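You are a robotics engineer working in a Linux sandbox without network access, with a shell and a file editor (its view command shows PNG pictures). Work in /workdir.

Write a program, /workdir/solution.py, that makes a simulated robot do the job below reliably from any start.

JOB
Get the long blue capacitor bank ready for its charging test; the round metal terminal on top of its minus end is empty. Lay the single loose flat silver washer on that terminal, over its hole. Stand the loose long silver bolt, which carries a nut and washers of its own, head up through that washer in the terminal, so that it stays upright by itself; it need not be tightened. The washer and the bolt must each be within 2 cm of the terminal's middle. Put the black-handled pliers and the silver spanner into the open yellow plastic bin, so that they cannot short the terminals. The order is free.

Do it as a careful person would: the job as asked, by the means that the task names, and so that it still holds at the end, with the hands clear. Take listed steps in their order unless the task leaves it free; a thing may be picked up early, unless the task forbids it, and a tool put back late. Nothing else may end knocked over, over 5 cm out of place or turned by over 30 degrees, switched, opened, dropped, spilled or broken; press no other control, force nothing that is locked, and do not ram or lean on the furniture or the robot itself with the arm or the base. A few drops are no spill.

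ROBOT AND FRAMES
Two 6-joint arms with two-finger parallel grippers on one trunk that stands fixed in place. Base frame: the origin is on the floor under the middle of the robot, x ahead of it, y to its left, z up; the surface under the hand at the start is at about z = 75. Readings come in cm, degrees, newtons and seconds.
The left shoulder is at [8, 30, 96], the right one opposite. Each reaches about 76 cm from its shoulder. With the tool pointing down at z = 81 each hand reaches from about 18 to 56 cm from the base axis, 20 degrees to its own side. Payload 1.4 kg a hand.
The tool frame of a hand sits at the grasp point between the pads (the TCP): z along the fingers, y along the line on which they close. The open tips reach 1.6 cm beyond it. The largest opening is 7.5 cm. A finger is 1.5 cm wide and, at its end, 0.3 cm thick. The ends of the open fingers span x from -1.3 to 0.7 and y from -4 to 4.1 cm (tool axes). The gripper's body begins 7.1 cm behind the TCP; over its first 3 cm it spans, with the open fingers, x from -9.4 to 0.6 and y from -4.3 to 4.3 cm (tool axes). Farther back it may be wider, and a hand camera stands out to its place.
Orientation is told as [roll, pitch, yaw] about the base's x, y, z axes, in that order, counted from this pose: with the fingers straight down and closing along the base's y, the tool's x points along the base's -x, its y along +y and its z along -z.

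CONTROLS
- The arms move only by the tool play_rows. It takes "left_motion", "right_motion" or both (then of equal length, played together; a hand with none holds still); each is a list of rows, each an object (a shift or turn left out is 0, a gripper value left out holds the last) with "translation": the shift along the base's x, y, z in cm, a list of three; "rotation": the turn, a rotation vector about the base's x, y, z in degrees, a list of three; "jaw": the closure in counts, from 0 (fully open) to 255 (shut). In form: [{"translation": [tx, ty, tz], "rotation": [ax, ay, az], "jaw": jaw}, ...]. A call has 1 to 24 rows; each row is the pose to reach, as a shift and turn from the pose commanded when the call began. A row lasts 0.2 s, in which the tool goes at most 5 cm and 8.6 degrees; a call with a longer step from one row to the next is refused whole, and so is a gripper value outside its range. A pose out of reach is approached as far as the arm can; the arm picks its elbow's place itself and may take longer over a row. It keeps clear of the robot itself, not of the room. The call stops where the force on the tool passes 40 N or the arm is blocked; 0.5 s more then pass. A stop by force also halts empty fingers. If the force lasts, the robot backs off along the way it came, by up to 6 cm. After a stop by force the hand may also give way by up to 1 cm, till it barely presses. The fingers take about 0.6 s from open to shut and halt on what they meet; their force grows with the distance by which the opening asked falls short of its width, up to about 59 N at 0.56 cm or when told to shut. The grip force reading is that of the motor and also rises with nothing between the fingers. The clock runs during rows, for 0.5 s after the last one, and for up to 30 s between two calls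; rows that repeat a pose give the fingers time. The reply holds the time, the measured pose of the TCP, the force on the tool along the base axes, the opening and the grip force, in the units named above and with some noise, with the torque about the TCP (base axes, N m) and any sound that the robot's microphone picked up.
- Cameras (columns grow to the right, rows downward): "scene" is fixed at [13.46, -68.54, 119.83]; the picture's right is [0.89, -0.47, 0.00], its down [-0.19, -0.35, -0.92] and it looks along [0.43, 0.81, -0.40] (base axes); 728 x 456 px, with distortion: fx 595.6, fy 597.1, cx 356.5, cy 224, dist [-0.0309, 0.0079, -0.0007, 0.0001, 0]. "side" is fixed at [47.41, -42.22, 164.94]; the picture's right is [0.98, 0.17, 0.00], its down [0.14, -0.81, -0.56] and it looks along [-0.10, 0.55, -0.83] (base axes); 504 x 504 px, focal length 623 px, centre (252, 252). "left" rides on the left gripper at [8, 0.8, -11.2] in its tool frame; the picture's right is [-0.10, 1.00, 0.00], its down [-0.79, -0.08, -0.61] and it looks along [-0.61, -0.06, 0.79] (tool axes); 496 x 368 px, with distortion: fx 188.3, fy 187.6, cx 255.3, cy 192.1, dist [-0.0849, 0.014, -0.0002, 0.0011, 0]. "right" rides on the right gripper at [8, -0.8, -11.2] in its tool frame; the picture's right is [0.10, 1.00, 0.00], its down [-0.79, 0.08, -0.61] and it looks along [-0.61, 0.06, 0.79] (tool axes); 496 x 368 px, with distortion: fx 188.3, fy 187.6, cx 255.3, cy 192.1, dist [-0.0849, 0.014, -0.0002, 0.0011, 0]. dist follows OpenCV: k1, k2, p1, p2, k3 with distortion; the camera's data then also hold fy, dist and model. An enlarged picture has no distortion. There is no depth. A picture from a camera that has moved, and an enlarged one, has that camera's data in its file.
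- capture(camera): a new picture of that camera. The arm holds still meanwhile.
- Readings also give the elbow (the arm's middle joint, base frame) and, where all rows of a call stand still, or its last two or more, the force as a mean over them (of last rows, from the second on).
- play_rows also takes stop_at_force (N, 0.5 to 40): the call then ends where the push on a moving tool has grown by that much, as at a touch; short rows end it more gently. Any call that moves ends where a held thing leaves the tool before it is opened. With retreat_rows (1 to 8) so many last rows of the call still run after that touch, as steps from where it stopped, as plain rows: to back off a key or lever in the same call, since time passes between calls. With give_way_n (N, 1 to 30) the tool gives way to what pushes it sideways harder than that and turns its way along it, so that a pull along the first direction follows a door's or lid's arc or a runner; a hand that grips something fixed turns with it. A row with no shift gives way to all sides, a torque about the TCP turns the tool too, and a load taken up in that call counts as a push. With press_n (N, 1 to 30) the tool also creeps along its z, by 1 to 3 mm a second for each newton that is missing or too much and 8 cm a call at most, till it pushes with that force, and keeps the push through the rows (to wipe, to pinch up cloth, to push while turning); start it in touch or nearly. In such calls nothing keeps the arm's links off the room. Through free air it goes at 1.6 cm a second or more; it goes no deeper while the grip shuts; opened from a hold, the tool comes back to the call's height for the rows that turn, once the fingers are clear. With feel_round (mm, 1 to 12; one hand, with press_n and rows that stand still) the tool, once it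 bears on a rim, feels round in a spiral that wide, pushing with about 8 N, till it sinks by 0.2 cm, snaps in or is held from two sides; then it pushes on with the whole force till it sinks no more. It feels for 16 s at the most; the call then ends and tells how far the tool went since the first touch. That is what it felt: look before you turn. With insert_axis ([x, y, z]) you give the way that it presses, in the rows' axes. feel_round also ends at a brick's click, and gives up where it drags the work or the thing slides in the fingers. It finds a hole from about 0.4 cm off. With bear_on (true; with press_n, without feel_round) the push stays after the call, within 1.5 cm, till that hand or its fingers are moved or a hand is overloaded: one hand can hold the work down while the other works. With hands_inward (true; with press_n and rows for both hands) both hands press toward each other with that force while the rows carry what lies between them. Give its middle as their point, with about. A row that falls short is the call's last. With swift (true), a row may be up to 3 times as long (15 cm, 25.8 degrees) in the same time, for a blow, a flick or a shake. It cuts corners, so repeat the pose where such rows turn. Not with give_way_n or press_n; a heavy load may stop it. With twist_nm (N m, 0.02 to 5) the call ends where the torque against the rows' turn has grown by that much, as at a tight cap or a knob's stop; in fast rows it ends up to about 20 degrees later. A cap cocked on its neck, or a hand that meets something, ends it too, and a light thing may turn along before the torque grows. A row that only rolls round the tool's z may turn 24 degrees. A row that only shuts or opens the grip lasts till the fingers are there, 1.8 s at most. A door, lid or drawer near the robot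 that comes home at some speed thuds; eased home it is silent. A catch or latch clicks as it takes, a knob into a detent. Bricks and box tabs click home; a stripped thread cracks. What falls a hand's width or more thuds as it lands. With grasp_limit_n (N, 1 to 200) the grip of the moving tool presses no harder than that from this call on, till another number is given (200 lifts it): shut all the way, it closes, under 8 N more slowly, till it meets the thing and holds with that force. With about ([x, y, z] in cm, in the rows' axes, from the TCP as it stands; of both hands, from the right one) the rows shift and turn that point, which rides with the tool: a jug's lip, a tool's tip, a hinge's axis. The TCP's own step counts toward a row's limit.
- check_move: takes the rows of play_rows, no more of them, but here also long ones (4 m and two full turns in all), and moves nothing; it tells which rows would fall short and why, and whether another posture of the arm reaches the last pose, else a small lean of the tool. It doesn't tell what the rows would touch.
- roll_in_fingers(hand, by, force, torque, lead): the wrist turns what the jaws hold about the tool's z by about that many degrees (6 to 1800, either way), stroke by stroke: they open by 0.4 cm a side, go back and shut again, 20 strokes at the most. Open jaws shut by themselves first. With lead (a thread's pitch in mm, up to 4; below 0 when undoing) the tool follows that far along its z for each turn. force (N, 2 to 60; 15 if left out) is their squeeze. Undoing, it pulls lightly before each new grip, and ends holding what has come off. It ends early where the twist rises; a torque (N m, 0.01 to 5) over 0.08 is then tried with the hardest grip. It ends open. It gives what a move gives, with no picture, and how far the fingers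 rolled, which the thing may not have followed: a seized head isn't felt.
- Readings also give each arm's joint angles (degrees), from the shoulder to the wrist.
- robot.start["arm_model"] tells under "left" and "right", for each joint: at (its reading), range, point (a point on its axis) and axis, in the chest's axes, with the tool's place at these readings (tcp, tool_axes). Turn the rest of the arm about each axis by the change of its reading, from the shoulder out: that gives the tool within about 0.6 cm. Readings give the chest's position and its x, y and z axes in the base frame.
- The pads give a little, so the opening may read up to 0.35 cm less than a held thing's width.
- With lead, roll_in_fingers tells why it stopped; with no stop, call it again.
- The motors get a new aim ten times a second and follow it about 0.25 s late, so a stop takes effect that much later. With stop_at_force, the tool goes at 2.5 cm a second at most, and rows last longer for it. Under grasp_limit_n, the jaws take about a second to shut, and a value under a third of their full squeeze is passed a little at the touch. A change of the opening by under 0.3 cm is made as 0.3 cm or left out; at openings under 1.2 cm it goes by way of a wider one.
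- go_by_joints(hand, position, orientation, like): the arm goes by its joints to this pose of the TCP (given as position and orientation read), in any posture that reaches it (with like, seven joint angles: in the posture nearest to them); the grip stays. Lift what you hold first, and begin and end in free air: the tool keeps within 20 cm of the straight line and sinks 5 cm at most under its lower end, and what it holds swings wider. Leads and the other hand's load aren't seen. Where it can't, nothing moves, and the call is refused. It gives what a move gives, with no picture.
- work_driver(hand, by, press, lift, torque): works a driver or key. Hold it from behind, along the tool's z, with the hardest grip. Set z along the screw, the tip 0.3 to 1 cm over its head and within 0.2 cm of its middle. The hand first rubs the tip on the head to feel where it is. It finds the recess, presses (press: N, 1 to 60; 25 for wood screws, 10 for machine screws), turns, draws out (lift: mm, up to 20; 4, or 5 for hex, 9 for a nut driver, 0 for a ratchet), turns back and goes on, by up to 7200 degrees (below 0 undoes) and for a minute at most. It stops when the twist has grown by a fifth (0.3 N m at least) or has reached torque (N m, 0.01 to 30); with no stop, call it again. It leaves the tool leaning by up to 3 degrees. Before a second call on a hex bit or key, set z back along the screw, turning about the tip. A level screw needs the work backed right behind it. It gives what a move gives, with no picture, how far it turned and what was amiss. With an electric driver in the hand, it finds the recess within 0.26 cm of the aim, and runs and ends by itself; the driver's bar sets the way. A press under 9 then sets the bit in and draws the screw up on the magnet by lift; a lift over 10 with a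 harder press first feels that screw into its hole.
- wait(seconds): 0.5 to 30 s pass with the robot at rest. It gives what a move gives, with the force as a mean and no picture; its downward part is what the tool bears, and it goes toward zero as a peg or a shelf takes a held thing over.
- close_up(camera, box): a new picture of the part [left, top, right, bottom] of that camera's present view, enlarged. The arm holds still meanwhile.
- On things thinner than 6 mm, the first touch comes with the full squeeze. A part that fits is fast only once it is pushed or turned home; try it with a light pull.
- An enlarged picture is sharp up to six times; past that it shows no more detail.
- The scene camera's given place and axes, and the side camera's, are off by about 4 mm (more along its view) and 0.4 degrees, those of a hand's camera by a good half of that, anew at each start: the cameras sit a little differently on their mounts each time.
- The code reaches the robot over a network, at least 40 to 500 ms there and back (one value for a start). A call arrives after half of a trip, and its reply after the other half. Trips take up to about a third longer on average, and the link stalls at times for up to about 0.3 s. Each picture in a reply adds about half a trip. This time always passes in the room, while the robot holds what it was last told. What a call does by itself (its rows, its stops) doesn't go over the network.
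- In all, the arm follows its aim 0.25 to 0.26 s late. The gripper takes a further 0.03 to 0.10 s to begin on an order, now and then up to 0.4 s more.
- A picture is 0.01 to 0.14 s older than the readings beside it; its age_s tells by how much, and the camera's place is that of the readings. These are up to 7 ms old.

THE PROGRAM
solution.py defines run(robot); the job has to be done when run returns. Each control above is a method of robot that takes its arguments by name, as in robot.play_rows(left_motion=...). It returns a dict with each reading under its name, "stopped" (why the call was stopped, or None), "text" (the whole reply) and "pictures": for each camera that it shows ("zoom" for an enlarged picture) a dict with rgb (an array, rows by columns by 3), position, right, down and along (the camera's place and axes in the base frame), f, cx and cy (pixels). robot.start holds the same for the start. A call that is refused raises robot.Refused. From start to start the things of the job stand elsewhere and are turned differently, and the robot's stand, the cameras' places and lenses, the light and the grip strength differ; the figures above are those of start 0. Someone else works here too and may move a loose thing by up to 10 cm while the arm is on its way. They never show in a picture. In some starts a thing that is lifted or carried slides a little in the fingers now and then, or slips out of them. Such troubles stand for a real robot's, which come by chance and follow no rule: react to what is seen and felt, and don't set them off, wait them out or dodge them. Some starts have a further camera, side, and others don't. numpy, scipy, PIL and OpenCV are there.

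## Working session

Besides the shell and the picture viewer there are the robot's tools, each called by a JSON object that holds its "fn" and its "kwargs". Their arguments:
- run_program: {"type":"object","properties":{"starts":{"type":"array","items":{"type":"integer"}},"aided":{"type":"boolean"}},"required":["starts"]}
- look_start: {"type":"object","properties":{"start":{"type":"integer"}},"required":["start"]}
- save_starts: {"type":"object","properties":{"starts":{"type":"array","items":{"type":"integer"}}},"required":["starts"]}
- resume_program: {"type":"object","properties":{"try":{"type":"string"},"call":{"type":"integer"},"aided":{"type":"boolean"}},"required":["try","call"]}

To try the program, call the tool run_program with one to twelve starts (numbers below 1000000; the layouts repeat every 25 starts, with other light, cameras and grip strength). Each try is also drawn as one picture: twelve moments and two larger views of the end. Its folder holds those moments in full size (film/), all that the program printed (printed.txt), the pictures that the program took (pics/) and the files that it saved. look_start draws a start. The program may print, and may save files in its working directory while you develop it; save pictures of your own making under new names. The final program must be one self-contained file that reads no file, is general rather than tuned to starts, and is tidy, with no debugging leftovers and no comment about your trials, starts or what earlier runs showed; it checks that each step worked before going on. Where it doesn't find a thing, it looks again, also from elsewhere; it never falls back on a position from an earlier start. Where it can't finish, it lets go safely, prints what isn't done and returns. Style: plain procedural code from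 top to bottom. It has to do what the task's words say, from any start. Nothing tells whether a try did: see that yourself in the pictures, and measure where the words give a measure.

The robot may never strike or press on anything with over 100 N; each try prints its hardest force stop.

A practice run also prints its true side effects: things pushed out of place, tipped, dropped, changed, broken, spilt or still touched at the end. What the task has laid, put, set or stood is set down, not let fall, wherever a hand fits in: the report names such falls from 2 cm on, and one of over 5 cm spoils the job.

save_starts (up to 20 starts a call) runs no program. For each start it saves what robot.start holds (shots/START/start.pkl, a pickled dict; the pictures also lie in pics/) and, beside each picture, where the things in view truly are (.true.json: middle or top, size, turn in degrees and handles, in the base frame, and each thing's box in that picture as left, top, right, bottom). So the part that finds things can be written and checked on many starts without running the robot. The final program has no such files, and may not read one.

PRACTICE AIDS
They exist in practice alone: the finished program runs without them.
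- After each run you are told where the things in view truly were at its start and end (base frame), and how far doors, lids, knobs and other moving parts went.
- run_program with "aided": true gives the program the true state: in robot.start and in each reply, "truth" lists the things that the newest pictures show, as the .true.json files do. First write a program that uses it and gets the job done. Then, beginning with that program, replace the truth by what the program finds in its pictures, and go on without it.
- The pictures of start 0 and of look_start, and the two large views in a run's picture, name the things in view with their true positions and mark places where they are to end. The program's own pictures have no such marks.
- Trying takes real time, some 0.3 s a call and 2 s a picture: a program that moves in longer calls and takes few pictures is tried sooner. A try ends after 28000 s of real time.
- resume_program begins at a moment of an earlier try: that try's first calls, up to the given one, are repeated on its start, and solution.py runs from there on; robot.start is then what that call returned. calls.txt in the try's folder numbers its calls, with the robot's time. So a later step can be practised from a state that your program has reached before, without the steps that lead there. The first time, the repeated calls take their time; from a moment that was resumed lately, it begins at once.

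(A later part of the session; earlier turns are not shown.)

```bash
cd /workdir && cat src/a_head.py src/b_arm.py src/c_cam.py src/d_fit.py
```

```text
"""Washer and bolt onto the bank's empty terminal; pliers and spanner into the bin.

Lengths are in cm and angles in degrees. A pose is a pair (position, rotation matrix), or a
pair of arrays of them. Poses are true ones, in the base frame, unless they are called "read".
"""
from contextlib import suppress
from types import SimpleNamespace

import cv2
import numpy as np
from scipy.optimize import least_squares
from scipy.spatial.transform import Rotation

UP = np.array([0.0, 0.0, 1.0])
TOOL_DOWN = np.diag([-1.0, 1.0, -1.0])
JOINTS = [0, 1, 3, 4, 5, 6]                                 # the third reading is a dummy
JOINT_LAG = np.array([0.17, 0.6, 0.35, 0.4, 0.3, 0.3])      # how far friction holds a joint back
JOINT_STIFFNESS = np.array([140, 140, 140, 17, 17, 17])     # N cm for each degree
FULL_OPENING = 7.5
TIP = np.array([0.48, 0.0, 1.6])                            # the fingertips' corner toward the camera, tool frame
BENCH = 75.0
CRUISE = 101.0                                              # at this height a hand and its load clear everything
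WASHER_HEIGHT = 0.25
TERMINAL = np.array([16.8, 0.0, 14.3])                      # from the middle of the bank's foot


class Failed(Exception):
    """A step could not be done."""


class NoWay(Failed):
    """No pose was found for something; nothing has moved."""


class Slipped(Failed):
    """A thing is not, or no longer, in the fingers."""


# ---------------------------------------------------------------- geometry

def turn(vector):
    return cv2.Rodrigues(np.radians(np.asarray(vector, float)))[0]


def turn_vector(rotation):
    return Rotation.from_matrix(rotation).as_rotvec(degrees=True)


def stacked(*parts):
    return np.stack(np.broadcast_arrays(*parts), axis=-1).astype(float)


def swung(yaw, pitch=0.0, roll=0.0):
    return Rotation.from_euler("ZYX", stacked(yaw, -pitch, roll), degrees=True).as_matrix()


def attitude(yaw, pitch=0.0, roll=0.0):
    """Tool rotation; with pitch the fingers lean from straight down toward the heading yaw."""
    return swung(yaw, pitch, roll) @ TOOL_DOWN


def heading(yaw):
    return np.array([np.cos(np.radians(yaw)), np.sin(np.radians(yaw)), 0.0])


def bearing(vector):
    return np.degrees(np.arctan2(vector[1], vector[0]))


def unit(vector):
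    return vector / np.linalg.norm(vector, axis=-1, keepdims=True)


def nearest_rotation(columns):
    u, _, v = np.linalg.svd(np.array(columns, float).T)
    return u @ v


def compose(outer, inner):
    return outer[0] + (outer[1] @ inner[0][..., None])[..., 0], outer[1] @ inner[1]


def invert(pose):
    back = pose[1].swapaxes(-1, -2)
    return -(back @ pose[0][..., None])[..., 0], back


def placed(pose, points):
    return pose[0][..., None, :] + np.asarray(points, float) @ pose[1].swapaxes(-1, -2)


def by_tip(point, rotation):
    """The tool pose that has the fingertips at a point."""
    return point - rotation @ TIP, rotation


def lifted(pose, rise):
    return pose[0] + rise * UP, pose[1]


def turned(pose, centre, angle):
    """The pose turned about the plumb line through a centre."""
    rotation = swung(angle)
    return centre + (pose[0] - centre) @ rotation.T, rotation @ pose[1]


def between(start, end, step, swing):
    """Poses from start (left out) to end on a straight line."""
    shift, vector = end[0] - start[0], turn_vector(end[1] @ start[1].T)
    count = int(max(np.linalg.norm(shift) / step, np.linalg.norm(vector) / swing)) + 1
    return [(start[0] + shift * k / count, turn(vector * k / count) @ start[1])
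            for k in range(1, count + 1)]


# ---------------------------------------------------------------- arms

def make_hand(robot, name):
    start = robot.start
    model = start["arm_model"][name]
    chest, axes = np.array(start["chest position"]), nearest_rotation(start["chest axes"])
    hand = SimpleNamespace(
        robot=robot, name=name, side=1 if name == "left" else -1, reading=start,
        home=np.array(model["at"])[JOINTS], limits=np.array(model["range"])[JOINTS],
        pivots=np.array(model["point"])[JOINTS] @ axes.T + chest,
        axes=unit(np.array(model["axis"])[JOINTS] @ axes.T),
        tcp=axes @ model["tcp"] + chest, tool=axes @ nearest_rotation(model["tool_axes"]),
        zeros=np.zeros(6), offsets=np.zeros(6), sag=np.zeros(6), base_shift=np.zeros(3),
        mount_shift=np.zeros(3), mount_turn=np.eye(3), load=None)
    wrist = hand.pivots[5] + hand.axes[5] * ((hand.pivots[4] - hand.pivots[5]) @ hand.axes[5])
    hand.wrist = hand.tool.T @ (wrist - hand.tcp)
    hand.links = np.linalg.norm(np.diff([*hand.pivots[1:4], wrist], axis=0), axis=1)
    hand.zeros = hand.home - inverse(hand, (hand.tcp, hand.tool))
    hand.limits[2, 0] = hand.zeros[2] + 12                  # short of a straight elbow
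    hand.aim = position, rotation = read_pose(hand)
    picture = start["pictures"][name]
    hand.lens = {key: picture[key] for key in ("f", "fy", "cx", "cy", "dist")}
    hand.frame = picture["rgb"].shape[1::-1]
    hand.camera = (rotation.T @ (picture["position"] - position), rotation.T @ picture_axes(picture))
    return hand


def read_pose(hand):
    angles = hand.reading[hand.name + "_orientation"]
    return (np.array(hand.reading[hand.name + "_position"], float),
            Rotation.from_euler("xyz", angles, degrees=True).as_matrix() @ TOOL_DOWN)


def read_joints(hand):
    return np.array(hand.reading[hand.name + "_joint angles"])[JOINTS]


def opening(hand):
    return hand.reading[hand.name + "_width"]


def forward(hand, joints):
    """Tool pose, and each joint's pivot and axis, at these joint angles."""
    rotation, shift, pivots, axes = np.eye(3), np.zeros(3), [], []
    for pivot, axis, angle in zip(hand.pivots, hand.axes, joints - hand.home):
        pivots.append(rotation @ pivot + shift)
        axes.append(rotation @ axis)
        rotation = rotation @ turn(axis * angle)
        shift = pivots[-1] - rotation @ pivot
    return rotation @ hand.tcp + shift, rotation @ hand.tool, np.array(pivots), np.array(axes)


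def inverse(hand, pose):
    """Joint angles for a pose, whatever their limits."""
    position, rotation = pose
    upper, fore, short = hand.links
    x, y, z = np.moveaxis(position + rotation @ hand.wrist - hand.pivots[0], -1, 0)
    swing = np.arctan2(y, x)
    outward, across = ((rotation[..., :2, :] * stacked(np.cos(angle), np.sin(angle))[..., None]).sum(-2)
                       for angle in (swing, swing + np.pi / 2))
    lean = np.arctan2(outward[..., 2], -rotation[..., 2, 2])
    shoulder = hand.pivots[1] - hand.pivots[0]
    out = np.hypot(x, y) - np.hypot(*shoulder[:2]) - short * np.sin(lean)
    up = z - shoulder[2] + short * np.cos(lean)
    bend = np.arccos(np.clip((out ** 2 + up ** 2 - upper ** 2 - fore ** 2) / (2 * upper * fore), -1, 1))
    lift = np.arctan2(out, up) - np.arctan2(fore * np.sin(bend), upper + fore * np.cos(bend))
    return hand.zeros + np.degrees(stacked(
        -hand.side * swing, lift, bend, -lean - lift - bend,
        hand.side * np.arcsin(across[..., 2]), -hand.side * np.arctan2(across[..., 0], across[..., 1])))


def pose_error(hand, joints):
    """Shift and turn from the read pose of the tool to its true pose at these joint readings."""
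    position, rotation, pivots, axes = forward(hand, joints)
    hand_weight = position + rotation @ [-4.4, 0, -14]
    load = np.cross(hand_weight - pivots, axes)[:, 2] / 40
    true_position, true_rotation = forward(hand, joints + hand.offsets + hand.sag * load)[:2]
    return true_position + hand.base_shift - position, true_rotation @ rotation.T


def to_true(hand, pose, joints):
    shift, rotation = pose_error(hand, joints)
    return pose[0] + shift, rotation @ pose[1]


def rough_joints(hand, pose):
    """The joint readings, within a degree, at which the tool truly has a pose."""
    return inverse(hand, (pose[0] - hand.base_shift, pose[1])) - hand.offsets


def to_read(hand, pose):
    """The read pose at which the tool truly has this pose."""
    joints = rough_joints(hand, pose)
    for _ in range(2):
        shift, rotation = pose_error(hand, joints)
        read = (pose[0] - shift, rotation.T @ pose[1])
        joints = inverse(hand, read)
    return read


def reach_margin(hand, pose):
    """Degrees left to the nearest joint limit at a pose; negative where it is out of reach.

    The last degrees of a straightening elbow add little reach, so they count for less.
    """
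    joints = rough_joints(hand, pose)
    return np.minimum((joints - hand.limits[:, 0]) / [1, 1, 3, 1, 1, 1], hand.limits[:, 1] - joints).min(-1)


def raised(hand, pose, rise):
    """The pose higher up, leaned away from the shoulder as far as wrist and elbow need it there."""
    position = pose[0] + rise * UP
    across = unit(np.cross(position - hand.pivots[0], UP))
    lean = np.zeros_like(across[..., :1])
    for step in (16, 16, 8, 4, 2, 1, 0.5, 0):
        rotation = Rotation.from_rotvec(across * (lean + step), degrees=True).as_matrix() @ pose[1]
        joints = rough_joints(hand, (position, rotation))
        short = (joints[..., 3:4] > hand.limits[3, 1] - 5) | (joints[..., 2:3] < hand.limits[2, 0] + 8)
        lean += step * short
    return position, rotation


def tool_pose(hand):
    return to_true(hand, read_pose(hand), read_joints(hand))


def aimed_pose(hand):
    return to_true(hand, hand.aim, inverse(hand, hand.aim))


def hold_here(hand):
    """Makes the pose that the arm has got to its aim."""
    hand.aim, name = read_pose(hand), hand.name
    with suppress(hand.robot.Refused):
        hand.reading = hand.robot.go_by_joints(
            hand=name, position=hand.reading[name + "_position"], orientation=hand.reading[name + "_orientation"],
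            like=hand.reading[name + "_joint angles"])


def play(hand, poses, jaw=None, **options):
    """Sends read poses as rows."""
    for first in range(0, len(poses), 24):
        rows = [{"translation": (position - hand.aim[0]).tolist(),
                 "rotation": turn_vector(rotation @ hand.aim[1].T).tolist(),
                 **({} if jaw is None else {"jaw": jaw})}
                for position, rotation in poses[first:first + 24]]
        try:
            hand.reading = hand.robot.play_rows(**{hand.name + "_motion": rows}, **options)
        except hand.robot.Refused as reason:
            raise Failed(f"a move of the {hand.name} arm was refused: {reason}")
        reason = hand.reading["stopped"]
        if reason:
            hand.aim = read_pose(hand)
            raise (Slipped if "left the tool" in reason else Failed)(reason)
        if "out of reach" in hand.reading["text"]:
            hold_here(hand)
            raise Failed(f"the {hand.name} arm fell short of a pose")
        hand.aim = poses[first + len(rows) - 1]


def move(hand, *waypoints, step=3.0):
    """Goes on straight lines through true poses. In slow moves each joint is led by as much as it lags."""
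    poses = [hand.aim]
    for waypoint in waypoints:
        if reach_margin(hand, waypoint) < -1:
            raise NoWay(f"a pose is out of the {hand.name} arm's reach")
        poses += between(poses[-1], to_read(hand, waypoint), step, min(7.0, 4 * step))
    rows = poses[1:]
    if step <= 1:
        joints = np.array([inverse(hand, pose) for pose in poses])
        leads = JOINT_LAG * np.clip(np.diff(joints, axis=0) / (0.07 * step), -1, 1)
        rows = [forward(hand, angles)[:2] for angles in joints[1:] + leads]
        rows += rows[-1:]
    play(hand, rows + poses[-1:])


def climb(hand, pose, height):
    """Poses from this one straight up to a height."""
    rise = max(height - pose[0][2], 0)
    return [pose] + [raised(hand, pose, part) for part in np.linspace(0, rise, int(np.ceil(rise / 2.5)) + 1)[1:]]


def travel(hand, goal, height=CRUISE, step=3.0):
    """Goes up to a height, across by the joints, and down to the goal."""
    up, down = climb(hand, aimed_pose(hand), height), climb(hand, goal, height)[::-1]
    across = [forward(hand, joints)[:2] for joints in np.linspace(inverse(hand, up[-1]), inverse(hand, down[0]), 6)]
    across = [raised(hand, pose, max(height - pose[0][2], 0)) for pose in across[1:-1]]
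    move(hand, *up[1:], *across, *down, step=step)


def come_to_rest(hand):
    for _ in range(8):
        before = read_pose(hand)[0]
        hand.reading = hand.robot.wait(seconds=0.5)
        if np.linalg.norm(read_pose(hand)[0] - before) < 0.04:
            return


def settle(hand, pose, point=TIP, tolerance=(0.06, 0.12), tries=6):
    """Goes to a pose and nudges the joints past their friction till a point of the tool is in its place.

    The tolerances are sideways and in height. Returns what is left of the way.
    """
    move(hand, pose, step=1.0)
    read, push, before = hand.aim, JOINT_LAG, None
    goal = inverse(hand, read)
    for attempt in range(tries + 1):
        position, rotation = read_pose(hand)
        left = read[0] + read[1] @ point - position - rotation @ point
        if attempt == tries or (np.hypot(*left[:2]) < tolerance[0] and abs(left[2]) < tolerance[1]):
            return left
        behind = goal - inverse(hand, (position, rotation))
        if attempt:
            stuck = (behind * before > 0) & (np.abs(behind) > 0.08)
            push = np.clip(push * np.where(stuck, 1.2, 0.85), 0.6 * JOINT_LAG, 2 * JOINT_LAG)
        before = behind
        beyond = forward(hand, goal + np.sign(behind) * push * (np.abs(behind) > 0.08))[:2]
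        play(hand, between(read, beyond, 1.0, 3.0) + [beyond, read])


def bear_down(hand, force):
    """Leans the fingertips on what they touch. The joints are bent so that nothing pushes sideways."""
    joints = inverse(hand, hand.aim)
    position, rotation, pivots, axes = forward(hand, joints)
    levers = np.cross(position + rotation @ TIP - pivots, axes)[:, 2]
    with suppress(Slipped):
        play(hand, between(hand.aim, forward(hand, joints + force * levers / JOINT_STIFFNESS)[:2], 0.5, 1.0))


def set_jaw(hand, width, force=200):
    """Opens or shuts the fingers to a width, pressing no harder than the force."""
    jaw = int(round(255 * (1 - width / FULL_OPENING)))
    play(hand, [hand.aim] * 4, jaw=jaw, grasp_limit_n=force)
    return opening(hand)


# ---------------------------------------------------------------- cameras

def picture_axes(picture):
    return nearest_rotation([picture["right"], picture["down"], picture["along"]])


def make_view(picture):
    return SimpleNamespace(
        rgb=picture["rgb"], position=np.array(picture["position"], float), axes=picture_axes(picture),
        focal=np.array([picture["f"], picture.get("fy", picture["f"])]),
        centre=np.array([picture["cx"], picture["cy"]]) - 0.5, dist=np.array(picture.get("dist", np.zeros(5))),
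        hand=None)


def camera_pose(hand, tool):
    mount = TIP + hand.mount_turn @ (hand.camera[0] + hand.mount_shift - TIP)
    return tool[0] + tool[1] @ mount, tool[1] @ hand.mount_turn @ hand.camera[1]


def place_view(view):
    """Gives a hand camera's view the true poses of the tool and of the camera."""
    view.tool = to_true(view.hand, view.read, view.joints)
    view.position, view.axes = camera_pose(view.hand, view.tool)


def hand_view(hand, picture):
    view = make_view(picture)
    rotation = view.axes @ hand.camera[1].T
    view.hand, view.joints, view.opening = hand, read_joints(hand), opening(hand)
    view.read = (view.position - rotation @ hand.camera[0], rotation)
    place_view(view)
    return view


def look(hand, target=None, radius=0.0):
    """A picture from the hand's camera: the whole view, or enlarged to a radius round a target."""
    come_to_rest(hand)
    if target is None:
        return hand_view(hand, hand.robot.capture(camera=hand.name)["pictures"][hand.name])
    position, axes = camera_pose(hand, tool_pose(hand))
    whole = SimpleNamespace(
        position=position, axes=axes, focal=np.array([hand.lens["f"], hand.lens["fy"]]),
        centre=np.array([hand.lens["cx"], hand.lens["cy"]]), dist=np.array(hand.lens["dist"]))
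    frame = np.array(hand.frame, float)
    height = hand.lens["f"] * radius / np.linalg.norm(target - whole.position)
    half = frame / frame[1] * np.clip(height, frame[1] / 12, frame[1] / 2.05)
    middle = np.clip(project(whole, target), half, frame - half)
    box = [int(round(edge)) for edge in (*(middle - half), *(middle + half))]
    return hand_view(hand, hand.robot.close_up(camera=hand.name, box=box)["pictures"]["zoom"])


def project(view, points):
    """Pixels of points; those behind the camera or far outside its view land far off the picture."""
    local = (points - view.position) @ view.axes
    plane = local[..., :2] / np.maximum(local[..., 2:], 1e-3)
    if view.dist.any():
        k1, k2, p1, p2 = view.dist[:4]
        plane = np.clip(plane, -3, 3)
        x, y = plane[..., 0], plane[..., 1]
        r2 = x * x + y * y
        gain = 1 + k1 * r2 + k2 * r2 * r2
        plane = np.stack([x * gain + 2 * p1 * x * y + p2 * (r2 + 2 * x * x),
                          y * gain + 2 * p2 * x * y + p1 * (r2 + 2 * y * y)], axis=-1)
    return np.clip(plane * view.focal + view.centre, -9999, 9999)


def sight_lines(view, pixels):
    """Directions of pixels in the camera's own axes, scaled to a depth of one."""
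    plane = (np.asarray(pixels, float).reshape(-1, 1, 2) - view.centre) / view.focal
    plane = cv2.undistortPointsIter(plane, np.eye(3), view.dist, None, None, (3, 30, 1e-9))
    return np.c_[plane.reshape(-1, 2), np.ones(len(plane))]


# ---------------------------------------------------------------- calibration

# Finger sections in the tool frame: z, x of the edge away from the camera, thickness.
FINGER = np.array([[1.6, -0.62, 0.3], [0.2, -1.8, 0.55], [-1.8, -3.6, 1.2], [-3.7, -5.8, 1.9], [-5.5, -9.2, 2.6]])


def own_hand_mask(view):
    """255 where a hand camera sees the room, 0 where it sees its own gripper."""
    mask = np.full(view.rgb.shape[:2], 255, np.uint8)
    if view.hand is None:
        return mask
    parts = [[(x, y, z) for x in (-9.4, 0.6) for y in (-6.0, 6.0) for z in (-6.3, -10.5)],
             [(x, y, z) for x in (-7.5, -1.0) for y in (-3.5, 3.5) for z in (-10.0, -17.0)]]
    for side in (-1, 1):
        corners = [[(x, side * (view.opening / 2 + y), z) for x in (back, TIP[0] + 0.04) for y in (-0.04, thick + 0.05)]
                   for z, back, thick in FINGER + [0.04, 0, 0]]
        parts += [upper + lower for upper, lower in zip(corners, corners[1:])]
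    for part in parts:
        pixels = project(view, view.tool[0] + np.array(part) @ view.tool[1].T)
        cv2.fillConvexPoly(mask, cv2.convexHull(np.int32(pixels)), 0)
    return cv2.erode(mask, np.ones((5, 5), np.uint8))


def feature_matches(views):
    """Rows of: both views' numbers, both sight lines, and the match's uncertainty in pixels."""
    sift, features, rows = cv2.SIFT_create(contrastThreshold=0.02, enable_precise_upscale=True), [], []
    for view in views:
        grey = (255 * (cv2.cvtColor(view.rgb, cv2.COLOR_RGB2GRAY) / 255) ** 0.6).astype(np.uint8)
        points, words = sift.detectAndCompute(grey, own_hand_mask(view))
        features.append((sight_lines(view, [point.pt for point in points]),
                         np.sqrt(words / words.sum(1, keepdims=True)), np.array([point.size for point in points])))
    for i, (lines_i, words_i, sizes_i) in enumerate(features):
        for j, (lines_j, words_j, sizes_j) in enumerate(features[:i]):
            likeness = words_i @ words_j.T
            best, ranked = likeness.argmax(1), np.sort(likeness, axis=1)
            clear = 1 - ranked[:, -1] < 0.5 * (1 - ranked[:, -2])
            a = np.flatnonzero(clear & (likeness.argmax(0)[best] == np.arange(len(best))))
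            if len(a) >= 12:
                b = best[a]
                rows.append(np.c_[[i] * len(a), [j] * len(a), lines_i[a], lines_j[b],
                                  0.3 + 0.025 * (sizes_i[a] + sizes_j[b])])
    return np.vstack(rows) if rows else np.zeros((0, 9))


def calibrate(hands, views):
    """Finds the joint offsets, sag and camera mounts with which the views' sight lines meet."""
    matches = feature_matches(views)
    first, second = matches[:, 0].astype(int), matches[:, 1].astype(int)

    def apply(values):
        for hand, own in zip(hands, values.reshape(len(hands), -1)):
            hand.offsets = own[:6] * [0.5, 0.7, 0.8, 3, 3, 3]
            hand.sag = np.r_[0, [0.42, 0.78, 2.3, 1.6] + own[6:10] * [0.15, 0.3, 0.5, 0.4], 0]
            hand.mount_turn = turn(0.2 * own[10:13])
            hand.base_shift = np.zeros(3)
            hand.base_shift = 0.25 * own[13:16] - pose_error(hand, hand.home)[0]
        for view in views:
            place_view(view)

    def misses(values):
        apply(values)
        positions, axes = np.array([view.position for view in views]), np.array([view.axes for view in views])
        a = np.einsum("nij,nj->ni", axes[first], matches[:, 2:5])
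        b = np.einsum("nij,nj->ni", axes[second], matches[:, 5:8])
        base = positions[second] - positions[first]
        across_a, across_b = np.cross(base, a), np.cross(base, b)
        spread = np.sqrt((across_a ** 2).sum(1) + (across_b ** 2).sum(1))
        return (across_a * b).sum(1) / spread * views[0].focal[0] / matches[:, 8]

    def residuals(values, scale):
        miss = misses(values)
        return np.r_[np.sign(miss) * scale * np.sqrt(np.log1p((miss / scale) ** 2)) / 2, values]

    values = np.zeros(16 * len(hands))
    for scale, tolerance in ((10, 1e-2), (3, 1e-3), (1, 1e-5)):
        values = least_squares(residuals, values, args=(scale,), ftol=tolerance).x
    met = np.abs(misses(values)) < 1.5
    owner = np.array([hands.index(view.hand) for view in views])
    return [int((met & (owner[first] == k) & (owner[second] == k)).sum()) for k in range(len(hands))]


# Survey poses of the left hand (x, y, z, yaw, pitch, roll); the right hand's are mirrored.
SURVEY = [(30, 30, 100, 0, 0, 0), (30, 19, 100, -10, 0, 0), (27, 7, 100, -25, 3, 0), (32, 12, 100, -55, 8, 0),
          (37, 19, 101, -30, 14, 10), (44, 18, 99, -15, 36, 0), (43, 7, 102, -15, 26, -8), (37, 9, 100, 18, 15, 0),
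          (32, 14, 100, 45, 8, 0), (26, 22, 98, 12, 14, 0)]


def survey(hand, rise):
    """Pictures of the bench from many sides. On the way, measures where the camera sits on the hand."""
    side, views, tips = hand.side, [], []
    for number, (x, y, z, yaw, pitch, roll) in enumerate(SURVEY):
        pose = np.array([x, side * y, z], float), attitude(side * yaw, pitch, side * roll)
        move(hand, raised(hand, pose, rise), step=4.0)
        views.append(look(hand))
        if number in (2, 5, 6):
            tips.append(look(hand, views[-1].tool[0], 4.0))
    shift, share = fit_outline(tips, fingertip_outline, np.zeros(3), [0.25] * 3,
                               lambda view: np.ones(view.rgb.shape[:2]))
    if share < 0.4:
        raise Failed(f"the {hand.name} camera does not show the fingertips")
    hand.mount_shift = hand.mount_shift + shift
    park(hand)
    return views


def park(hand):
    travel(hand, (np.array([28.0, hand.side * 32, CRUISE]), attitude(0, 10)), step=4.0)
    set_jaw(hand, FULL_OPENING)


# ---------------------------------------------------------------- outlines

def edge_field(rgb, blur=1.2):
    """For each pixel, how clear an edge is there, as a vector at twice the angle of its normal."""
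    shade = cv2.GaussianBlur(np.sqrt(rgb.astype(np.float32) + 4), (0, 0), blur)
    dx, dy = cv2.Sobel(shade, cv2.CV_32F, 1, 0), cv2.Sobel(shade, cv2.CV_32F, 0, 1)
    field = np.dstack([(dx * dx - dy * dy).sum(2), 2 * (dx * dy).sum(2)])
    strength = np.sqrt(np.linalg.norm(field, axis=2)) + 1e-4
    ridge = cv2.morphologyEx(strength, cv2.MORPH_TOPHAT, np.ones((9, 9), np.uint8)) + 1e-4
    peak = cv2.dilate(ridge, np.ones((5, 5), np.uint8))
    grain = max(np.percentile(strength, 40), 0.15)
    return field * ((ridge / strength) ** 2 / (peak * np.hypot(peak, 8 * grain)))[..., None]


def strokes(*lines):
    """The short strokes, as pairs of points, that make up some lines of points."""
    return np.concatenate([np.stack([line[:-1], line[1:]], axis=1) for line in lines])


def polyline(corners, counts):
    corners = np.array(corners, float)
    legs = zip(corners, corners[1:], np.resize(counts, len(corners) - 1))
    return np.vstack([np.linspace(a, b, count, endpoint=False) for a, b, count in legs] + [corners[-1:]])


def arc(view, centre, axis, radius, start=-180, end=180):
    """Part of a circle; its angles count from the side that faces the camera."""
    across = unit(np.cross(axis, view.position - centre))
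    angles = np.radians(np.linspace(start, end, (end - start) // 8 + 1))[:, None]
    return centre + radius * (np.cos(angles) * np.cross(across, axis) + np.sin(angles) * across)


def flanks(view, start, end, radius, count):
    """The two lines that bound a rod in a view."""
    across = radius * unit(np.cross(end - start, view.position - start))
    return [np.linspace(start, end, count) + side * across for side in (-1, 1)]


def outline_pixels(view, outline):
    """Middles of an outline's strokes in a view, and their normals in the form of an edge field.

    Strokes that look very short there count for less.
    """
    ends = project(view, outline)
    x, y = (ends[:, 1] - ends[:, 0] + 1e-6).T
    weights = np.minimum(np.hypot(x, y), 8)
    return ends.mean(1), np.c_[y * y - x * x, -2 * x * y] * (weights / weights.mean() / (x * x + y * y))[:, None]


def sample(field, pixels):
    return cv2.remap(field, np.float32(pixels), None, cv2.INTER_LINEAR)


def fit_outline(views, outline, start, spread, window=own_hand_mask):
    """Searches round the start for the values with which outline(values, view) lies on the views' edges.

    Only edges inside window(view) count. Returns the values, and the share of the outline there that finds an edge.
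    """
    random = np.random.default_rng(0)
    masks = [np.float32(window(view) > 0) for view in views]
    fields = [edge_field(view.rgb) * mask[..., None] for view, mask in zip(views, masks)]
    start, steps = np.array(start, float), np.diag(np.array(spread, float))
    crowd, leader = random.normal(size=(12000, len(start))), np.zeros(len(start))
    for blur in (3.0, 2.5, 2.0, 1.5, 1.0, 0.7, 0.4, 0.2):
        scores, stiffness = -0.001 * (crowd ** 2).sum(1), 4 * np.eye(len(start))
        for view, field in zip(views, fields):
            values = start + leader @ steps
            pixels, normals = outline_pixels(view, outline(values, view))
            nudged = np.array([project(view, outline(values + step / 10, view)).mean(1) for step in steps])
            slopes = (nudged - pixels) * 10
            soft = cv2.GaussianBlur(field, (0, 0), blur) * np.hypot(1, blur / 1.2) if blur > 0.8 else field
            found = sample(soft, pixels + np.tensordot(crowd - leader, slopes, 1))
            scores += found.reshape(len(crowd), -1) @ normals.ravel() / len(pixels) / len(views)
            angles = np.arctan2(normals[:, 1], normals[:, 0]) / 2
            across = slopes[..., 0] * np.cos(angles) + slopes[..., 1] * np.sin(angles)
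            stiffness += across @ across.T / len(pixels) / len(views) / blur ** 2
        best = crowd[np.argsort(-scores)[:30]]
        leader = best[0]
        crowd = np.repeat(best, 80, axis=0)
        crowd += random.multivariate_normal(0 * leader, np.linalg.inv(stiffness), len(crowd))
        crowd[::80] = best
    values, found, seen = start + np.median(best, axis=0) @ steps, 0, 0
    for view, field, mask in zip(views, fields, masks):
        pixels, normals = outline_pixels(view, outline(values, view))
        found += (sample(field, pixels[None])[0] * normals).sum()
        seen += max(sample(mask, pixels[None])[0] @ np.hypot(*normals.T), len(pixels) / 3)
    return values, found / seen
```

```bash
cd /workdir && cat src/e_things.py src/f_find.py src/g_plan.py src/h_room.py
```

```text
# ---------------------------------------------------------------- things

def fingertip_outline(shift, view):
    lines = [polyline([(0.47, 0.31, 1.45), (0.48, 0.53, 0.2)], 16), polyline([(0.48, 0.12, 1.6), (0.48, 0.23, 1.6)], 6),
             polyline([(0.2, 0.01, 1.58), (-0.62, 0.01, 1.6), (-1.38, 0.0, 0.7)], 8)]
    lines = [(line + [0, view.opening / 2, 0]) * [1, side, 1] for line in lines for side in (-1, 1)]
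    return view.tool[0] + (strokes(*lines) - shift) @ view.tool[1].T


# A thing's place is given by seven values: its origin, the two slopes of its upright axis, its heading
# and its state: by how much the pliers' handles are pressed together, or 1 for a spanner on its back.

def values_pose(values):
    axis = unit(np.r_[values[3:5], 1.0])
    ahead = unit(np.cross(heading(values[5] + 90), axis))
    return values[:3], np.c_[ahead, np.cross(axis, ahead), axis]


def pose_values(pose, state):
    position, rotation = pose
    return np.r_[position, rotation[:2, 2] / rotation[2, 2], bearing(rotation[:, 0]), state]


def mirrored(*lines):
    return [line * [1, side, 1] for line in lines for side in (-1, 1)]


def washer_outline(values, view):
    """The origin is the middle of its top face."""
    top, axis = values[:3], values_pose(values)[1][:, 2]
    rounded, low = top - 0.025 * axis, top - WASHER_HEIGHT * axis
    return strokes(arc(view, top, axis, 1.174, 88, 272), arc(view, rounded, axis, 1.171, -72, 72),
                   arc(view, low, axis, 1.187, -88, 88), arc(view, top, axis, 0.613, -88, 88),
                   arc(view, rounded, axis, 0.626, 112, 248), arc(view, low, axis, 0.616, 132, 228))


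def terminal_outline(values, view):
    """The origin is the mouth of its hole."""
    top, axis = values[:3], values_pose(values)[1][:, 2]
    return strokes(arc(view, top, axis, 1.033, -96, 96), arc(view, top, axis, 1.04, 96, 264),
                   arc(view, top - 0.062 * axis, axis, 1.101, -96, 96),
                   arc(view, top, axis, 0.41, -88, 88), arc(view, top, axis, 0.4, 92, 268))


def hole_outline(mouth, view):
    return strokes(arc(view, mouth, UP, 0.4))


def washer_window(top, view):
    """Where a view shows what lies under the hole of a level washer."""
    masks = [cv2.fillConvexPoly(np.zeros(view.rgb.shape[:2], np.uint8), np.int32(project(view, rim).round()), 1)
             for rim in (arc(view, top - depth * UP, UP, 0.56) for depth in (0, WASHER_HEIGHT))]
    return masks[0] & masks[1]


def bolt_outline(values, view):
    """The origin is its tip. The outline has its big washer, its shank, its flange and its head."""
    tip, axis = values[:3], values_pose(values)[1][:, 2]
    rims = [(0.92, 1.36, -136, 136), (0.66, 1.36, -48, 48), (6.16, 0.88, -96, 96), (6.7, 0.66, 120, 240)]
    return strokes(*(arc(view, tip + along * axis, axis, *size) for along, *size in rims),
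                   *flanks(view, tip + 2.4 * axis, tip + 4.8 * axis, 0.38, 12))


# The bolt's own frame in that of the fallen bolt, which rests on its big washer and its flange.
LYING = np.array([3.44, 0.0, 0.31]), turn([0, -95.2, 0])


def fallen_bolt_outline(values, view):
    """The origin is midway between its big washer and its flange; it heads toward its tip."""
    tip, rotation = compose(values_pose(values), LYING)
    axis = rotation[:, 2]
    rods = [(0.05, 0.55, 0.38, 4), (1.3, 1.85, 0.7, 4), (2.1, 5.8, 0.38, 22), (6.3, 6.75, 0.68, 4)]
    rims = [(0.66, 1.36, -160, 160), (0.92, 1.36, -104, 104), (6.1, 0.88, -96, 96), (6.75, 0.66, -88, 88)]
    sides = [line for start, end, *size in rods for line in flanks(view, tip + start * axis, tip + end * axis, *size)]
    return strokes(*sides, *(arc(view, tip + along * axis, axis, *size) for along, *size in rims))


def ring(x, z, radius, start=-180, end=180):
    return np.array([[x, 0, z] + radius * heading(angle) for angle in range(start, end + 1, 15)])


PLIERS_HALF = strokes(
    polyline([(4.85, -0.5, 0.22), (4.2, -0.82, 0.22), (3.2, -1.12, 0.23), (1.75, -1.26, 0.38), (0.6, -1.23, 0.44)], 4),
    polyline([(-0.7, 1.2, 0.25), (-1.8, 1.12, 0.35), (-2.85, 1.51, 0.07), (-3.7, 1.9, 0.03), (-5.7, 2.61, 0.08),
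              (-7.7, 3.08, 0.08), (-9.2, 3.2, 0), (-10.7, 3.13, -0.08), (-11.37, 2.73, -0.2), (-11.47, 2.12, -0.1),
              (-10.7, 1.82, -0.13), (-9.2, 1.96, 0), (-7.7, 1.85, 0.09), (-5.7, 1.39, 0), (-3.7, 0.78, -0.15),
              (-3.05, 0.6, 0), (-1.25, 0.29, 0.2)], 4), ring(0, 0.5, 1.15, 90, 180), ring(0, 0.5, 0.5, 0, 180))
SPANNER_LINES = strokes(
    *mirrored(polyline([(-6.2, 0.66, 0), (-4.5, 0.58, 0), (0, 0.6, 0), (3, 0.68, 0), (4.7, 0.72, 0), (6, 0.89, 0)], 6)),
    ring(-7.55, 0.37, 1.02), ring(-7.55, 0.37, 0.72), ring(7.42, 0.1, 1.45, 75, 300) + [0, 0.18, 0],
    polyline([(8.3, 1.12, 0.1), (6.98, 0.8, 0.1), (6.85, 0, 0.1), (7.3, -0.56, 0.1), (8.65, -0.18, 0.1)], [5, 3, 3, 5]))
BIN_LINES = strokes(*mirrored(
    polyline([(11.5, 0, 6.9), (11.5, 6, 6.9), (11.5, 6, 12.5), (11.5, 7.2, 12.5), (-11.5, 7.2, 12.5), (-11.5, 0, 12.5)],
             [8, 8, 2, 24, 8]),
    polyline([(11.2, 0, 0), (11.2, 6.9, 0), (-11.2, 6.9, 0), (-11.2, 0, 0)], [4, 12, 4])))


def pliers_outline(values, view):
    """The origin is their pivot; they head toward their jaws."""
    return placed(values_pose(values), np.concatenate(mirrored(PLIERS_HALF @ turn([0, 0, values[6] / 2]).T)))


def spanner_outline(values, view):
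    """The origin is the middle of its shank; it heads toward its open end."""
    face = 1 - 2 * values[6]
    return placed(values_pose(values), SPANNER_LINES * [1, face, face])


def bin_outline(values, view):
    """The origin is the middle of its foot; it heads toward its low front."""
    return placed(values_pose(values), BIN_LINES)


# ---------------------------------------------------------------- searching the bench

PLAN_CORNER, PLAN_SIZE = np.array([16.0, -50.0]), (58, 115)     # the part of the bench that is searched


def plan_pixels(view, height, scale):
    """Where the cells of a plan of the bench, at a height, lie in a view."""
    cells = np.moveaxis(np.mgrid[:PLAN_SIZE[0] + 1, :PLAN_SIZE[1] + 1], 0, -1) + PLAN_CORNER
    pixels = np.float32(project(view, np.dstack([cells, np.full(cells.shape[:2], height)])))
    rows, columns = np.float32(np.mgrid[:PLAN_SIZE[0] * scale, :PLAN_SIZE[1] * scale] / scale)
    return cv2.remap(pixels, columns, rows, cv2.INTER_LINEAR)


def yellow(rgb):
    red, green, blue = np.moveaxis(cv2.blur(rgb, (3, 3)) + 2.0, -1, 0)
    return (blue < 0.5 * green) & (green > 0.4 * red + 1.2 * np.minimum(blue, 0.2 * red)) & (green < 1.15 * red)


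def blue(rgb):
    red, green, blue = np.moveaxis(cv2.blur(rgb, (3, 3)) + 2.0, -1, 0)
    return (blue > 1.3 * red) & (blue > 1.15 * green)


def footprint(views, colour, size):
    """The likeliest place of an upright block of a colour and size, as (score, values)."""
    layers = [np.dstack([colour(view.rgb) * own_hand_mask(view), own_hand_mask(view)]) for view in views]
    solid = 1.0
    for level in np.linspace(1.0, size[2] - 1.0, 4):
        votes = sum(sample(layer, plan_pixels(view, BENCH + level, 2)) / 255 for view, layer in zip(views, layers))
        solid = np.minimum(solid, votes[..., 0] / (votes[..., 1] + 0.5))
    cells, places = np.moveaxis(np.mgrid[-46:47, -46:47], 0, -1) / 2, []
    for angle in range(0, 180, 2):
        outside = (np.abs(cells @ turn([0, 0, angle])[:2, :2]) - np.array(size[:2]) / 2).max(2)
        body, margin = np.clip(0.5 - 2 * outside, 0, 1), (outside > 0.5) & (outside < 3)
        stencil = body / body.sum() - margin / margin.sum()
        scores = cv2.filter2D(solid ** 2, -1, stencil, borderType=cv2.BORDER_REPLICATE)
        cell = np.unravel_index(scores.argmax(), scores.shape)
        places.append((scores[cell], np.r_[np.array(cell) / 2 + PLAN_CORNER, BENCH, 0, 0, angle, 0]))
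    return max(places, key=lambda place: place[0])


def plan_edges(views, height, scale):
    """The edges that the views agree on in a level plane."""
    total, weights = 0, 0.5
    for view in views:
        pixels = plan_pixels(view, height, scale)
        weight = sample(np.float32(cv2.erode(own_hand_mask(view), None, borderValue=0) > 0), pixels)
        detail = np.abs(np.linalg.det(np.stack(np.gradient(pixels, axis=(0, 1)), axis=-1)))
        weight *= np.minimum(detail, 1.5)
        if height < BENCH + 3:
            weight *= 1 - sample(np.float32(yellow(view.rgb) | blue(view.rgb)), pixels)
        total = total + edge_field(sample(view.rgb, pixels), 0.8) * weight[..., None]
        weights = weights + weight
    return cv2.GaussianBlur(total / weights[..., None], (0, 0), 0.8)


def search(views, thing, floor, near=None, scale=6):
    """The likeliest places, the best first, of a thing that rests at the height of a floor, maybe near a spot."""
    if not views:
        return []
    overhead = SimpleNamespace(position=np.array([-300.0, 0.0, 1000.0]))
    disc = cv2.getStructuringElement(cv2.MORPH_ELLIPSE, (9, 9))
    fields, best, best_heading = {}, -1, 0
    for angle in thing.headings:
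        lines = thing.outline(np.array([0, 0, thing.height, 0, 0, angle, 0], float), overhead)
        lines = lines[np.abs(unit(lines[:, 0] - lines[:, 1])[:, 2]) < 0.35]
        x, y = (lines[:, 1, :2] - lines[:, 0, :2]).T
        normals = np.c_[x * x - y * y, -2 * x * y] / np.hypot(x, y)[:, None]
        levels, scores = np.round(lines[:, 0, 2] / 3), 0
        for level in set(levels):
            own = levels == level
            if level not in fields:
                field = plan_edges(views, floor + lines[own, :, 2].mean(), scale)
                fields[level] = *cv2.split(field), (field ** 2).sum(2)
            half = int(np.abs(lines[own, :, :2]).max() * scale) + scale
            stencil = np.zeros((2 * half + 1, 2 * half + 1, 3), np.float32)
            cells = np.rint(np.linspace(*lines[own, :, :2].swapaxes(0, 1), 9)[1::2] * scale).astype(int) + half
            np.add.at(stencil[..., :2], (cells[..., 0], cells[..., 1]), normals[own] / 4)
            stencil[..., 2] = cv2.dilate(np.float32(stencil.any(2)), disc)
            sums = [cv2.filter2D(fields[level][k], -1, stencil[..., k]) for k in range(3)]
            scores += (sums[0] + sums[1]) / np.sqrt(sums[2] / stencil[..., 2].sum() + 0.05 ** 2)
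        scores /= np.hypot(x, y).sum()
        best_heading, best = np.where(scores > best, angle, best_heading), np.maximum(scores, best)
    if near is not None:
        away = np.moveaxis(np.indices(best.shape), 0, -1) / scale + PLAN_CORNER - near[:2]
        best = best * np.exp(-(away ** 2).sum(2) / 30 ** 2)
    peaks = np.argwhere(best == cv2.dilate(best, np.ones((2 * scale + 1,) * 2, np.uint8)))
    return [np.r_[np.array(cell) / scale + PLAN_CORNER, floor + thing.height, 0, 0, best_heading[cell], 0]
            for cell in sorted(map(tuple, peaks), key=lambda cell: -best[cell])[:16]]


# ---------------------------------------------------------------- room to move

def spaced(*corners):
    """Points along a line through some corners, less than a centimetre apart."""
    return polyline(corners, np.int32(np.linalg.norm(np.diff(corners, axis=0), axis=1) / 0.9) + 1)


def rectangle(back, front, half_width, z):
    return spaced(*[(x, y * half_width, z) for x, y in ((back, -1), (front, -1), (front, 1), (back, 1), (back, -1))])


def hand_points(width):
    """Points on the edges of the gripper and its camera, all but the fingertips."""
    z, back, thick = FINGER[1:].T
    finger = spaced(*stacked(back, width / 2 + thick, z), *stacked(TIP[0], width / 2 + thick, z)[::-1])
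    upright = spaced((-9.4, 4.3, -6.5), (-9.4, 4.3, -9.3), (-9.4, 3.0, -12.4), (-7.3, 3.0, -15.0))
    camera = [spaced((7.2, y, -12.5), (8.7, y, -11.0), (10.2, y, -12.5)) for y in (-1.9, 0.0, 1.9)]
    return np.vstack([*mirrored(finger, upright), rectangle(-9.4, 0.6, 4.3, -6.5), rectangle(-9.4, 0.6, 4.3, -9.3)[::2],
                      spaced((-1.4, 0, -12.7), (8.0, 0, -12.7)), *camera])


def obstacles(room, without=None):
    """Boxes, as a pose with the low and the high corner, round the robot's body and the tall things on the bench."""
    boxes = [(values_pose(thing.values), *box) for thing in (room.body, room.bank, room.bin, room.bolt)
             if thing is not without and thing.values is not None for box in thing.solids]
    return [(invert(pose), np.add(low, high) / 2, np.subtract(high, low) / 2) for pose, low, high in boxes]


def clearance(points, boxes):
    """The least distance from the points to the boxes; negative where one is inside."""
    gaps = []
    for back, middle, half in boxes:
        beyond = np.abs(points @ back[1].T + (back[0] - middle)) - half
        gaps.append(np.sqrt((np.maximum(beyond, 0) ** 2).sum(-1).min(-1)) + np.minimum(beyond.max(-1).min(-1), 0))
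    return np.min(gaps, axis=0)


def tightness(hand, pose, points, boxes):
    """About 1 where the points pass an obstacle by 1 cm or a joint is 4 degrees from its limit; less is better."""
    gaps = stacked(clearance(placed(pose, points), boxes), reach_margin(hand, pose) / 4)
    wrist = (rough_joints(hand, pose)[..., 4:] - hand.zeros[4:]) / [60, 200]
    return np.exp((1 - np.maximum(gaps, -2)) / 0.4).sum(-1) + (wrist ** 2).sum(-1)


def choose(cost, ranges):
    """The values with the least cost, by several random searches side by side, and that cost.

    Each range is: lowest, highest, preferred value, and the departure from it that costs 1.
    """
    random = np.random.default_rng(0)
    low, high, preferred, slack = np.array(ranges, float).T
    count = 4 * np.count_nonzero(high > low)
    trials = random.uniform(low, high, (count, 60, len(low)))
    for spread in np.geomspace(0.25, 0.01, count // 2 + 4):
        costs = cost(np.vstack(trials).T).reshape(count, -1) + (((trials - preferred) / slack) ** 2).sum(2)
        best = trials[np.arange(count), costs.argmin(1)]
        steps = random.normal(size=(count, 16, len(low))) * (random.random((count, 16, len(low))) < 0.5)
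        trials = np.clip(best[:, None] + spread * (high - low) * steps, low, high)
        trials[:, 0] = best
    values = best[costs.min(1).argmin()]
    return values, cost(values[:, None])[0]


def vantage(hand, room, spots, swing=0.0):
    """A pose high up from which the hand's camera has a free view of some spots. It points at the first."""
    def pose(values):
        rotation = attitude(bearing(spot - hand.pivots[0]) + values[0], values[1])
        along = rotation[..., 2]
        return spot + along * (max(CRUISE, spot[2] + 9) - spot[2]) / along[..., 2:], rotation

    def cost(values):
        lens = compose(pose(values), hand.camera)[0]
        hidden = [clearance(np.linspace(point + 0.5 * UP, lens, 40, axis=1)[:, 3:], boxes) < 0.6 for point in spots]
        return tightness(hand, pose(values), hand_points(FULL_OPENING), boxes) + 4 * np.mean(hidden, axis=0)

    spot, boxes = spots[0], obstacles(room)
    values, tight = choose(cost, [(-100, 100, swing, 40), (-15, 50, 0, 30)])
    if tight > 9:
        raise NoWay(f"the {hand.name} hand cannot look there")
    return pose(values)


def grip_pose(thing, values):
    """The tool's pose in a thing's frame, for a shift along the thing, a yaw, a pitch, a roll and a skew."""
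    shift, yaw, pitch, roll, skew = values
    yaw = np.round(yaw / thing.symmetry) * thing.symmetry + skew
    behind = thing.behind * swung(yaw)[..., 0]
    return by_tip(stacked(shift, 0, thing.grip_height) - behind, attitude(yaw, pitch, roll))


def rest_pose(thing, values):
    """A thing's pose on its target, for the place of its middle, the gap under it, a yaw, a pitch and a roll."""
    x, y, gap, yaw, pitch, roll = values
    lengthwise = np.round(yaw / 180) * 180
    rotation = swung(lengthwise + (yaw - lengthwise) * thing.slant / 90, pitch, roll)
    middle = rotation @ thing.middle
    position = stacked(x - middle[..., 0], y - middle[..., 1],
                       thing.target.floor + gap - (rotation[..., 2, :] @ thing.hull.T).min(-1))
    return compose(values_pose(thing.target.values), (position, rotation))


def rest_tightness(hand, room, thing, grip, values):
    """How tight it is where a thing is set down and on the way there, and how far it has left to sink."""
    rest, boxes = rest_pose(thing, values), obstacles(room, thing)
    pose = compose(rest, grip)
    points, load = hand_points(thing.opening), placed(invert(grip), thing.hull)
    points = np.concatenate([np.broadcast_to(points, load.shape[:-2] + points.shape), load], axis=-2)
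    lowest = rest_pose(thing, np.array(thing.rests)[:, 2])
    sink = (placed(rest, [thing.middle]) - placed(lowest, [thing.middle]))[..., 0, 2]
    later = turned(pose, rest[0], -thing.stroke) if thing.stroke else raised(hand, pose, 9)
    return ((sink / 1.3) ** 4 + tightness(hand, pose, points, boxes)
            + 0.3 * sum(tightness(hand, other, points, boxes) for other in (raised(hand, pose, 4), later)))


def plan_grip(hand, room, thing):
    """The grip with which there is room both to take a thing and to set it down.

    Also gives its skew: the fingers turn the thing by that much as they shut.
    """
    def cost(values):
        pose = compose(values_pose(thing.values), grip_pose(thing, values[:5]))
        return (tightness(hand, pose, points, obstacles(room, thing))
                + rest_tightness(hand, room, thing, grip_pose(thing, (*values[:4], 0)), values[5:]))

    points = np.vstack([hand_points(thing.opening), spaced(hand.camera[0], TIP)[:-3]])
    values, tight = choose(cost, thing.grips + thing.rests)
    if tight > 10:
        raise NoWay(f"there is no room to take the {thing.name}")
    return grip_pose(thing, values[:5]), values[4]


def plan_rest(hand, room, thing):
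    """The tool's pose for setting the held thing down."""
    values, tight = choose(lambda values: rest_tightness(hand, room, thing, thing.grip, values), thing.rests)
    if tight > 12:
        raise NoWay(f"there is no room to set the {thing.name} down")
    return compose(rest_pose(thing, values), thing.grip)


# ---------------------------------------------------------------- what is known of the things

def make_thing(name, outline, hull, **known):
    """A thing's description, in its own frame.

    hull, solids: points round it, and boxes of it that the hand must keep out of.
    clear: the share of its outline that shows when it is truly there.
    twist, lean: how unsure its heading is, and its slopes on the bench and on the terminal.
    symmetry, grip_height, behind: the steps of yaw in which it can be taken, and where the fingertips go.
    opening, width, force: the fingers before the grip, and what they read and press with in it.
    grips, rests: the ranges that choose() may use for grip_pose() and rest_pose().
    slant: how far from lengthwise it may lie on its target. stroke: how far it is turned there at a time.
    """
    low, high = hull.min(0), hull.max(0)
    usual = dict(middle=(low + high) / 2, height=-low[2], radius=np.linalg.norm(high - low) / 2 + 1.0,
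                 values=None, grip=None, taken_from=None, twist=0, lean=(0, 0), headings=[0], symmetry=1,
                 behind=0.0, flat=True, tolerance=(0.06, 0.12), force=200, slant=90, stroke=0)
    return SimpleNamespace(name=name, outline=outline, hull=hull, **(usual | known))


def block_points(back, front, half_width, low, high):
    return np.vstack([rectangle(back, front, half_width, z) for z in (low, high)])


def fixed(value=0):
    return value, value, value, 1


def make_room():
    any_yaw = (-210, 210, 0, 9999)
    upright_in_middle = [fixed(), fixed(), fixed(), any_yaw, fixed(), fixed()]
    room = SimpleNamespace(views=[], clear_spot=SimpleNamespace(values=None, floor=0.0))
    room.body = SimpleNamespace(values=np.zeros(7), solids=[
        ((0, -45, 0), (18.5, 45, 84)), ((0, -38, 84), (17, -22, 102)), ((0, 22, 84), (17, 38, 102))])
    room.bank = SimpleNamespace(values=None, solids=[
        ((-18.7, -3.1, 0), (18.7, 3.1, 13.4)), ((-18.3, -1.5, 0), (-15.3, 1.5, 19))])
    room.bin = make_thing(
        "bin", bin_outline, block_points(-11.5, 11.5, 7.2, 0, 12.3), clear=0.3, twist=3, floor=0.3,
        solids=[((-11.6, -7.3, 0), (-10.1, 7.3, 12.3)), ((11.1, -7.3, 0), (11.6, 7.3, 6.9)),
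                ((-11.6, 6.8, 0), (11.6, 7.3, 12.3)), ((-11.6, -7.3, 0), (11.6, -6.8, 12.3)),
                ((11.1, 5.9, 0), (11.6, 7.3, 12.3)), ((11.1, -7.3, 0), (11.6, -5.9, 12.3))])
    room.terminal = make_thing(
        "terminal", terminal_outline, block_points(-1.1, 1.1, 1.1, -0.8, 0), clear=0.4, floor=0.0)
    room.spanner = make_thing(
        "spanner", spanner_outline, block_points(-8.7, 8.7, 1.5, -0.4, 0.4),
        clear=0.32, twist=6, headings=range(0, 360, 4), target=room.bin, slant=25,
        symmetry=180, grip_height=0.05, tolerance=(0.2, 0.2), opening=3.2, width=(0.8, 1.8),
        grips=[(-4, 4, 0, 3), any_yaw, (0, 38, 8, 30), (-8, 8, 0, 6), (-10, 10, 0, 10)],
        rests=[(-2, 2, 0, 5), (-4.5, 4.5, 3.5, 3), (0, 1, 0, 0.5), any_yaw, (-9, 9, 0, 5), (-14, 14, 0, 20)])
    room.pliers = make_thing(
        "pliers", pliers_outline,
        np.vstack([block_points(-11.5, -4, 3.2, -0.6, 0.6), block_points(-4, 5, 1.3, -0.5, 0.5)]),
        clear=0.32, twist=6, headings=range(0, 360, 4), target=room.bin, slant=25,
        symmetry=180, grip_height=-0.15, tolerance=(0.2, 0.2), opening=4.0, width=(1.8, 3.2),
        grips=[fixed(-1.6), any_yaw, (0, 38, 8, 30), (-8, 8, 0, 8), (-14, 14, 0, 14)],
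        rests=[(-2, 2, 0, 5), (-2.5, 2.5, -1.5, 3), (0, 1.6, 0, 1.5), any_yaw, (-12, 12, 0, 9), (-8, 8, 0, 8)])
    room.washer = make_thing(
        "washer", washer_outline, block_points(-1.2, 1.2, 1.2, -WASHER_HEIGHT, 0),
        clear=0.36, lean=(0, 0.12), target=room.terminal,
        grip_height=0.2, opening=3.3, width=(2.1, 2.6), force=12,
        grips=[fixed(), any_yaw, (10, 38, 10, 15), fixed(), fixed()], rests=upright_in_middle)
    room.bolt = make_thing(
        "bolt", bolt_outline, block_points(-1.35, 1.35, 1.35, 0, 6.8), solids=[((-1.35, -1.35, 0), (1.35, 1.35, 6.8))],
        clear=0.38, lean=(0.03, 0.03), target=room.terminal, stroke=60, turned=0,
        grip_height=5.1, behind=0.4, flat=False, opening=3.2, width=(1.3, 2.1),
        grips=[fixed(), any_yaw, (10, 35, 10, 15), fixed(), fixed()], rests=upright_in_middle)
    spot = [(2, 8, 5.5, 2), (-3, 2, 0, 2), fixed()]
    stand_up = ([fixed(-2.3), fixed(), (38, 45, 45, 5), fixed(), fixed()], [*spot, any_yaw, fixed(-95.2), fixed()])
    lay_anew = ([(-0.6, 2.65, -0.6, 1.5), any_yaw, (0, 45, 20, 30), (-8, 8, 0, 8), (-14, 14, 0, 14)],
                [*spot, (-180, 180, 15, 60), fixed(), fixed()])
    room.fallen_bolt = make_thing(
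        "fallen bolt", fallen_bolt_outline, block_points(-3.4, 3.4, 1.36, -1.12, 1.6),
        clear=0.28, twist=12, headings=range(0, 360, 6), target=room.clear_spot, moves=[stand_up, lay_anew],
        symmetry=180, grip_height=-0.3, tolerance=(0.15, 0.2), opening=4.0, width=(0.4, 2.9))
    return room
```

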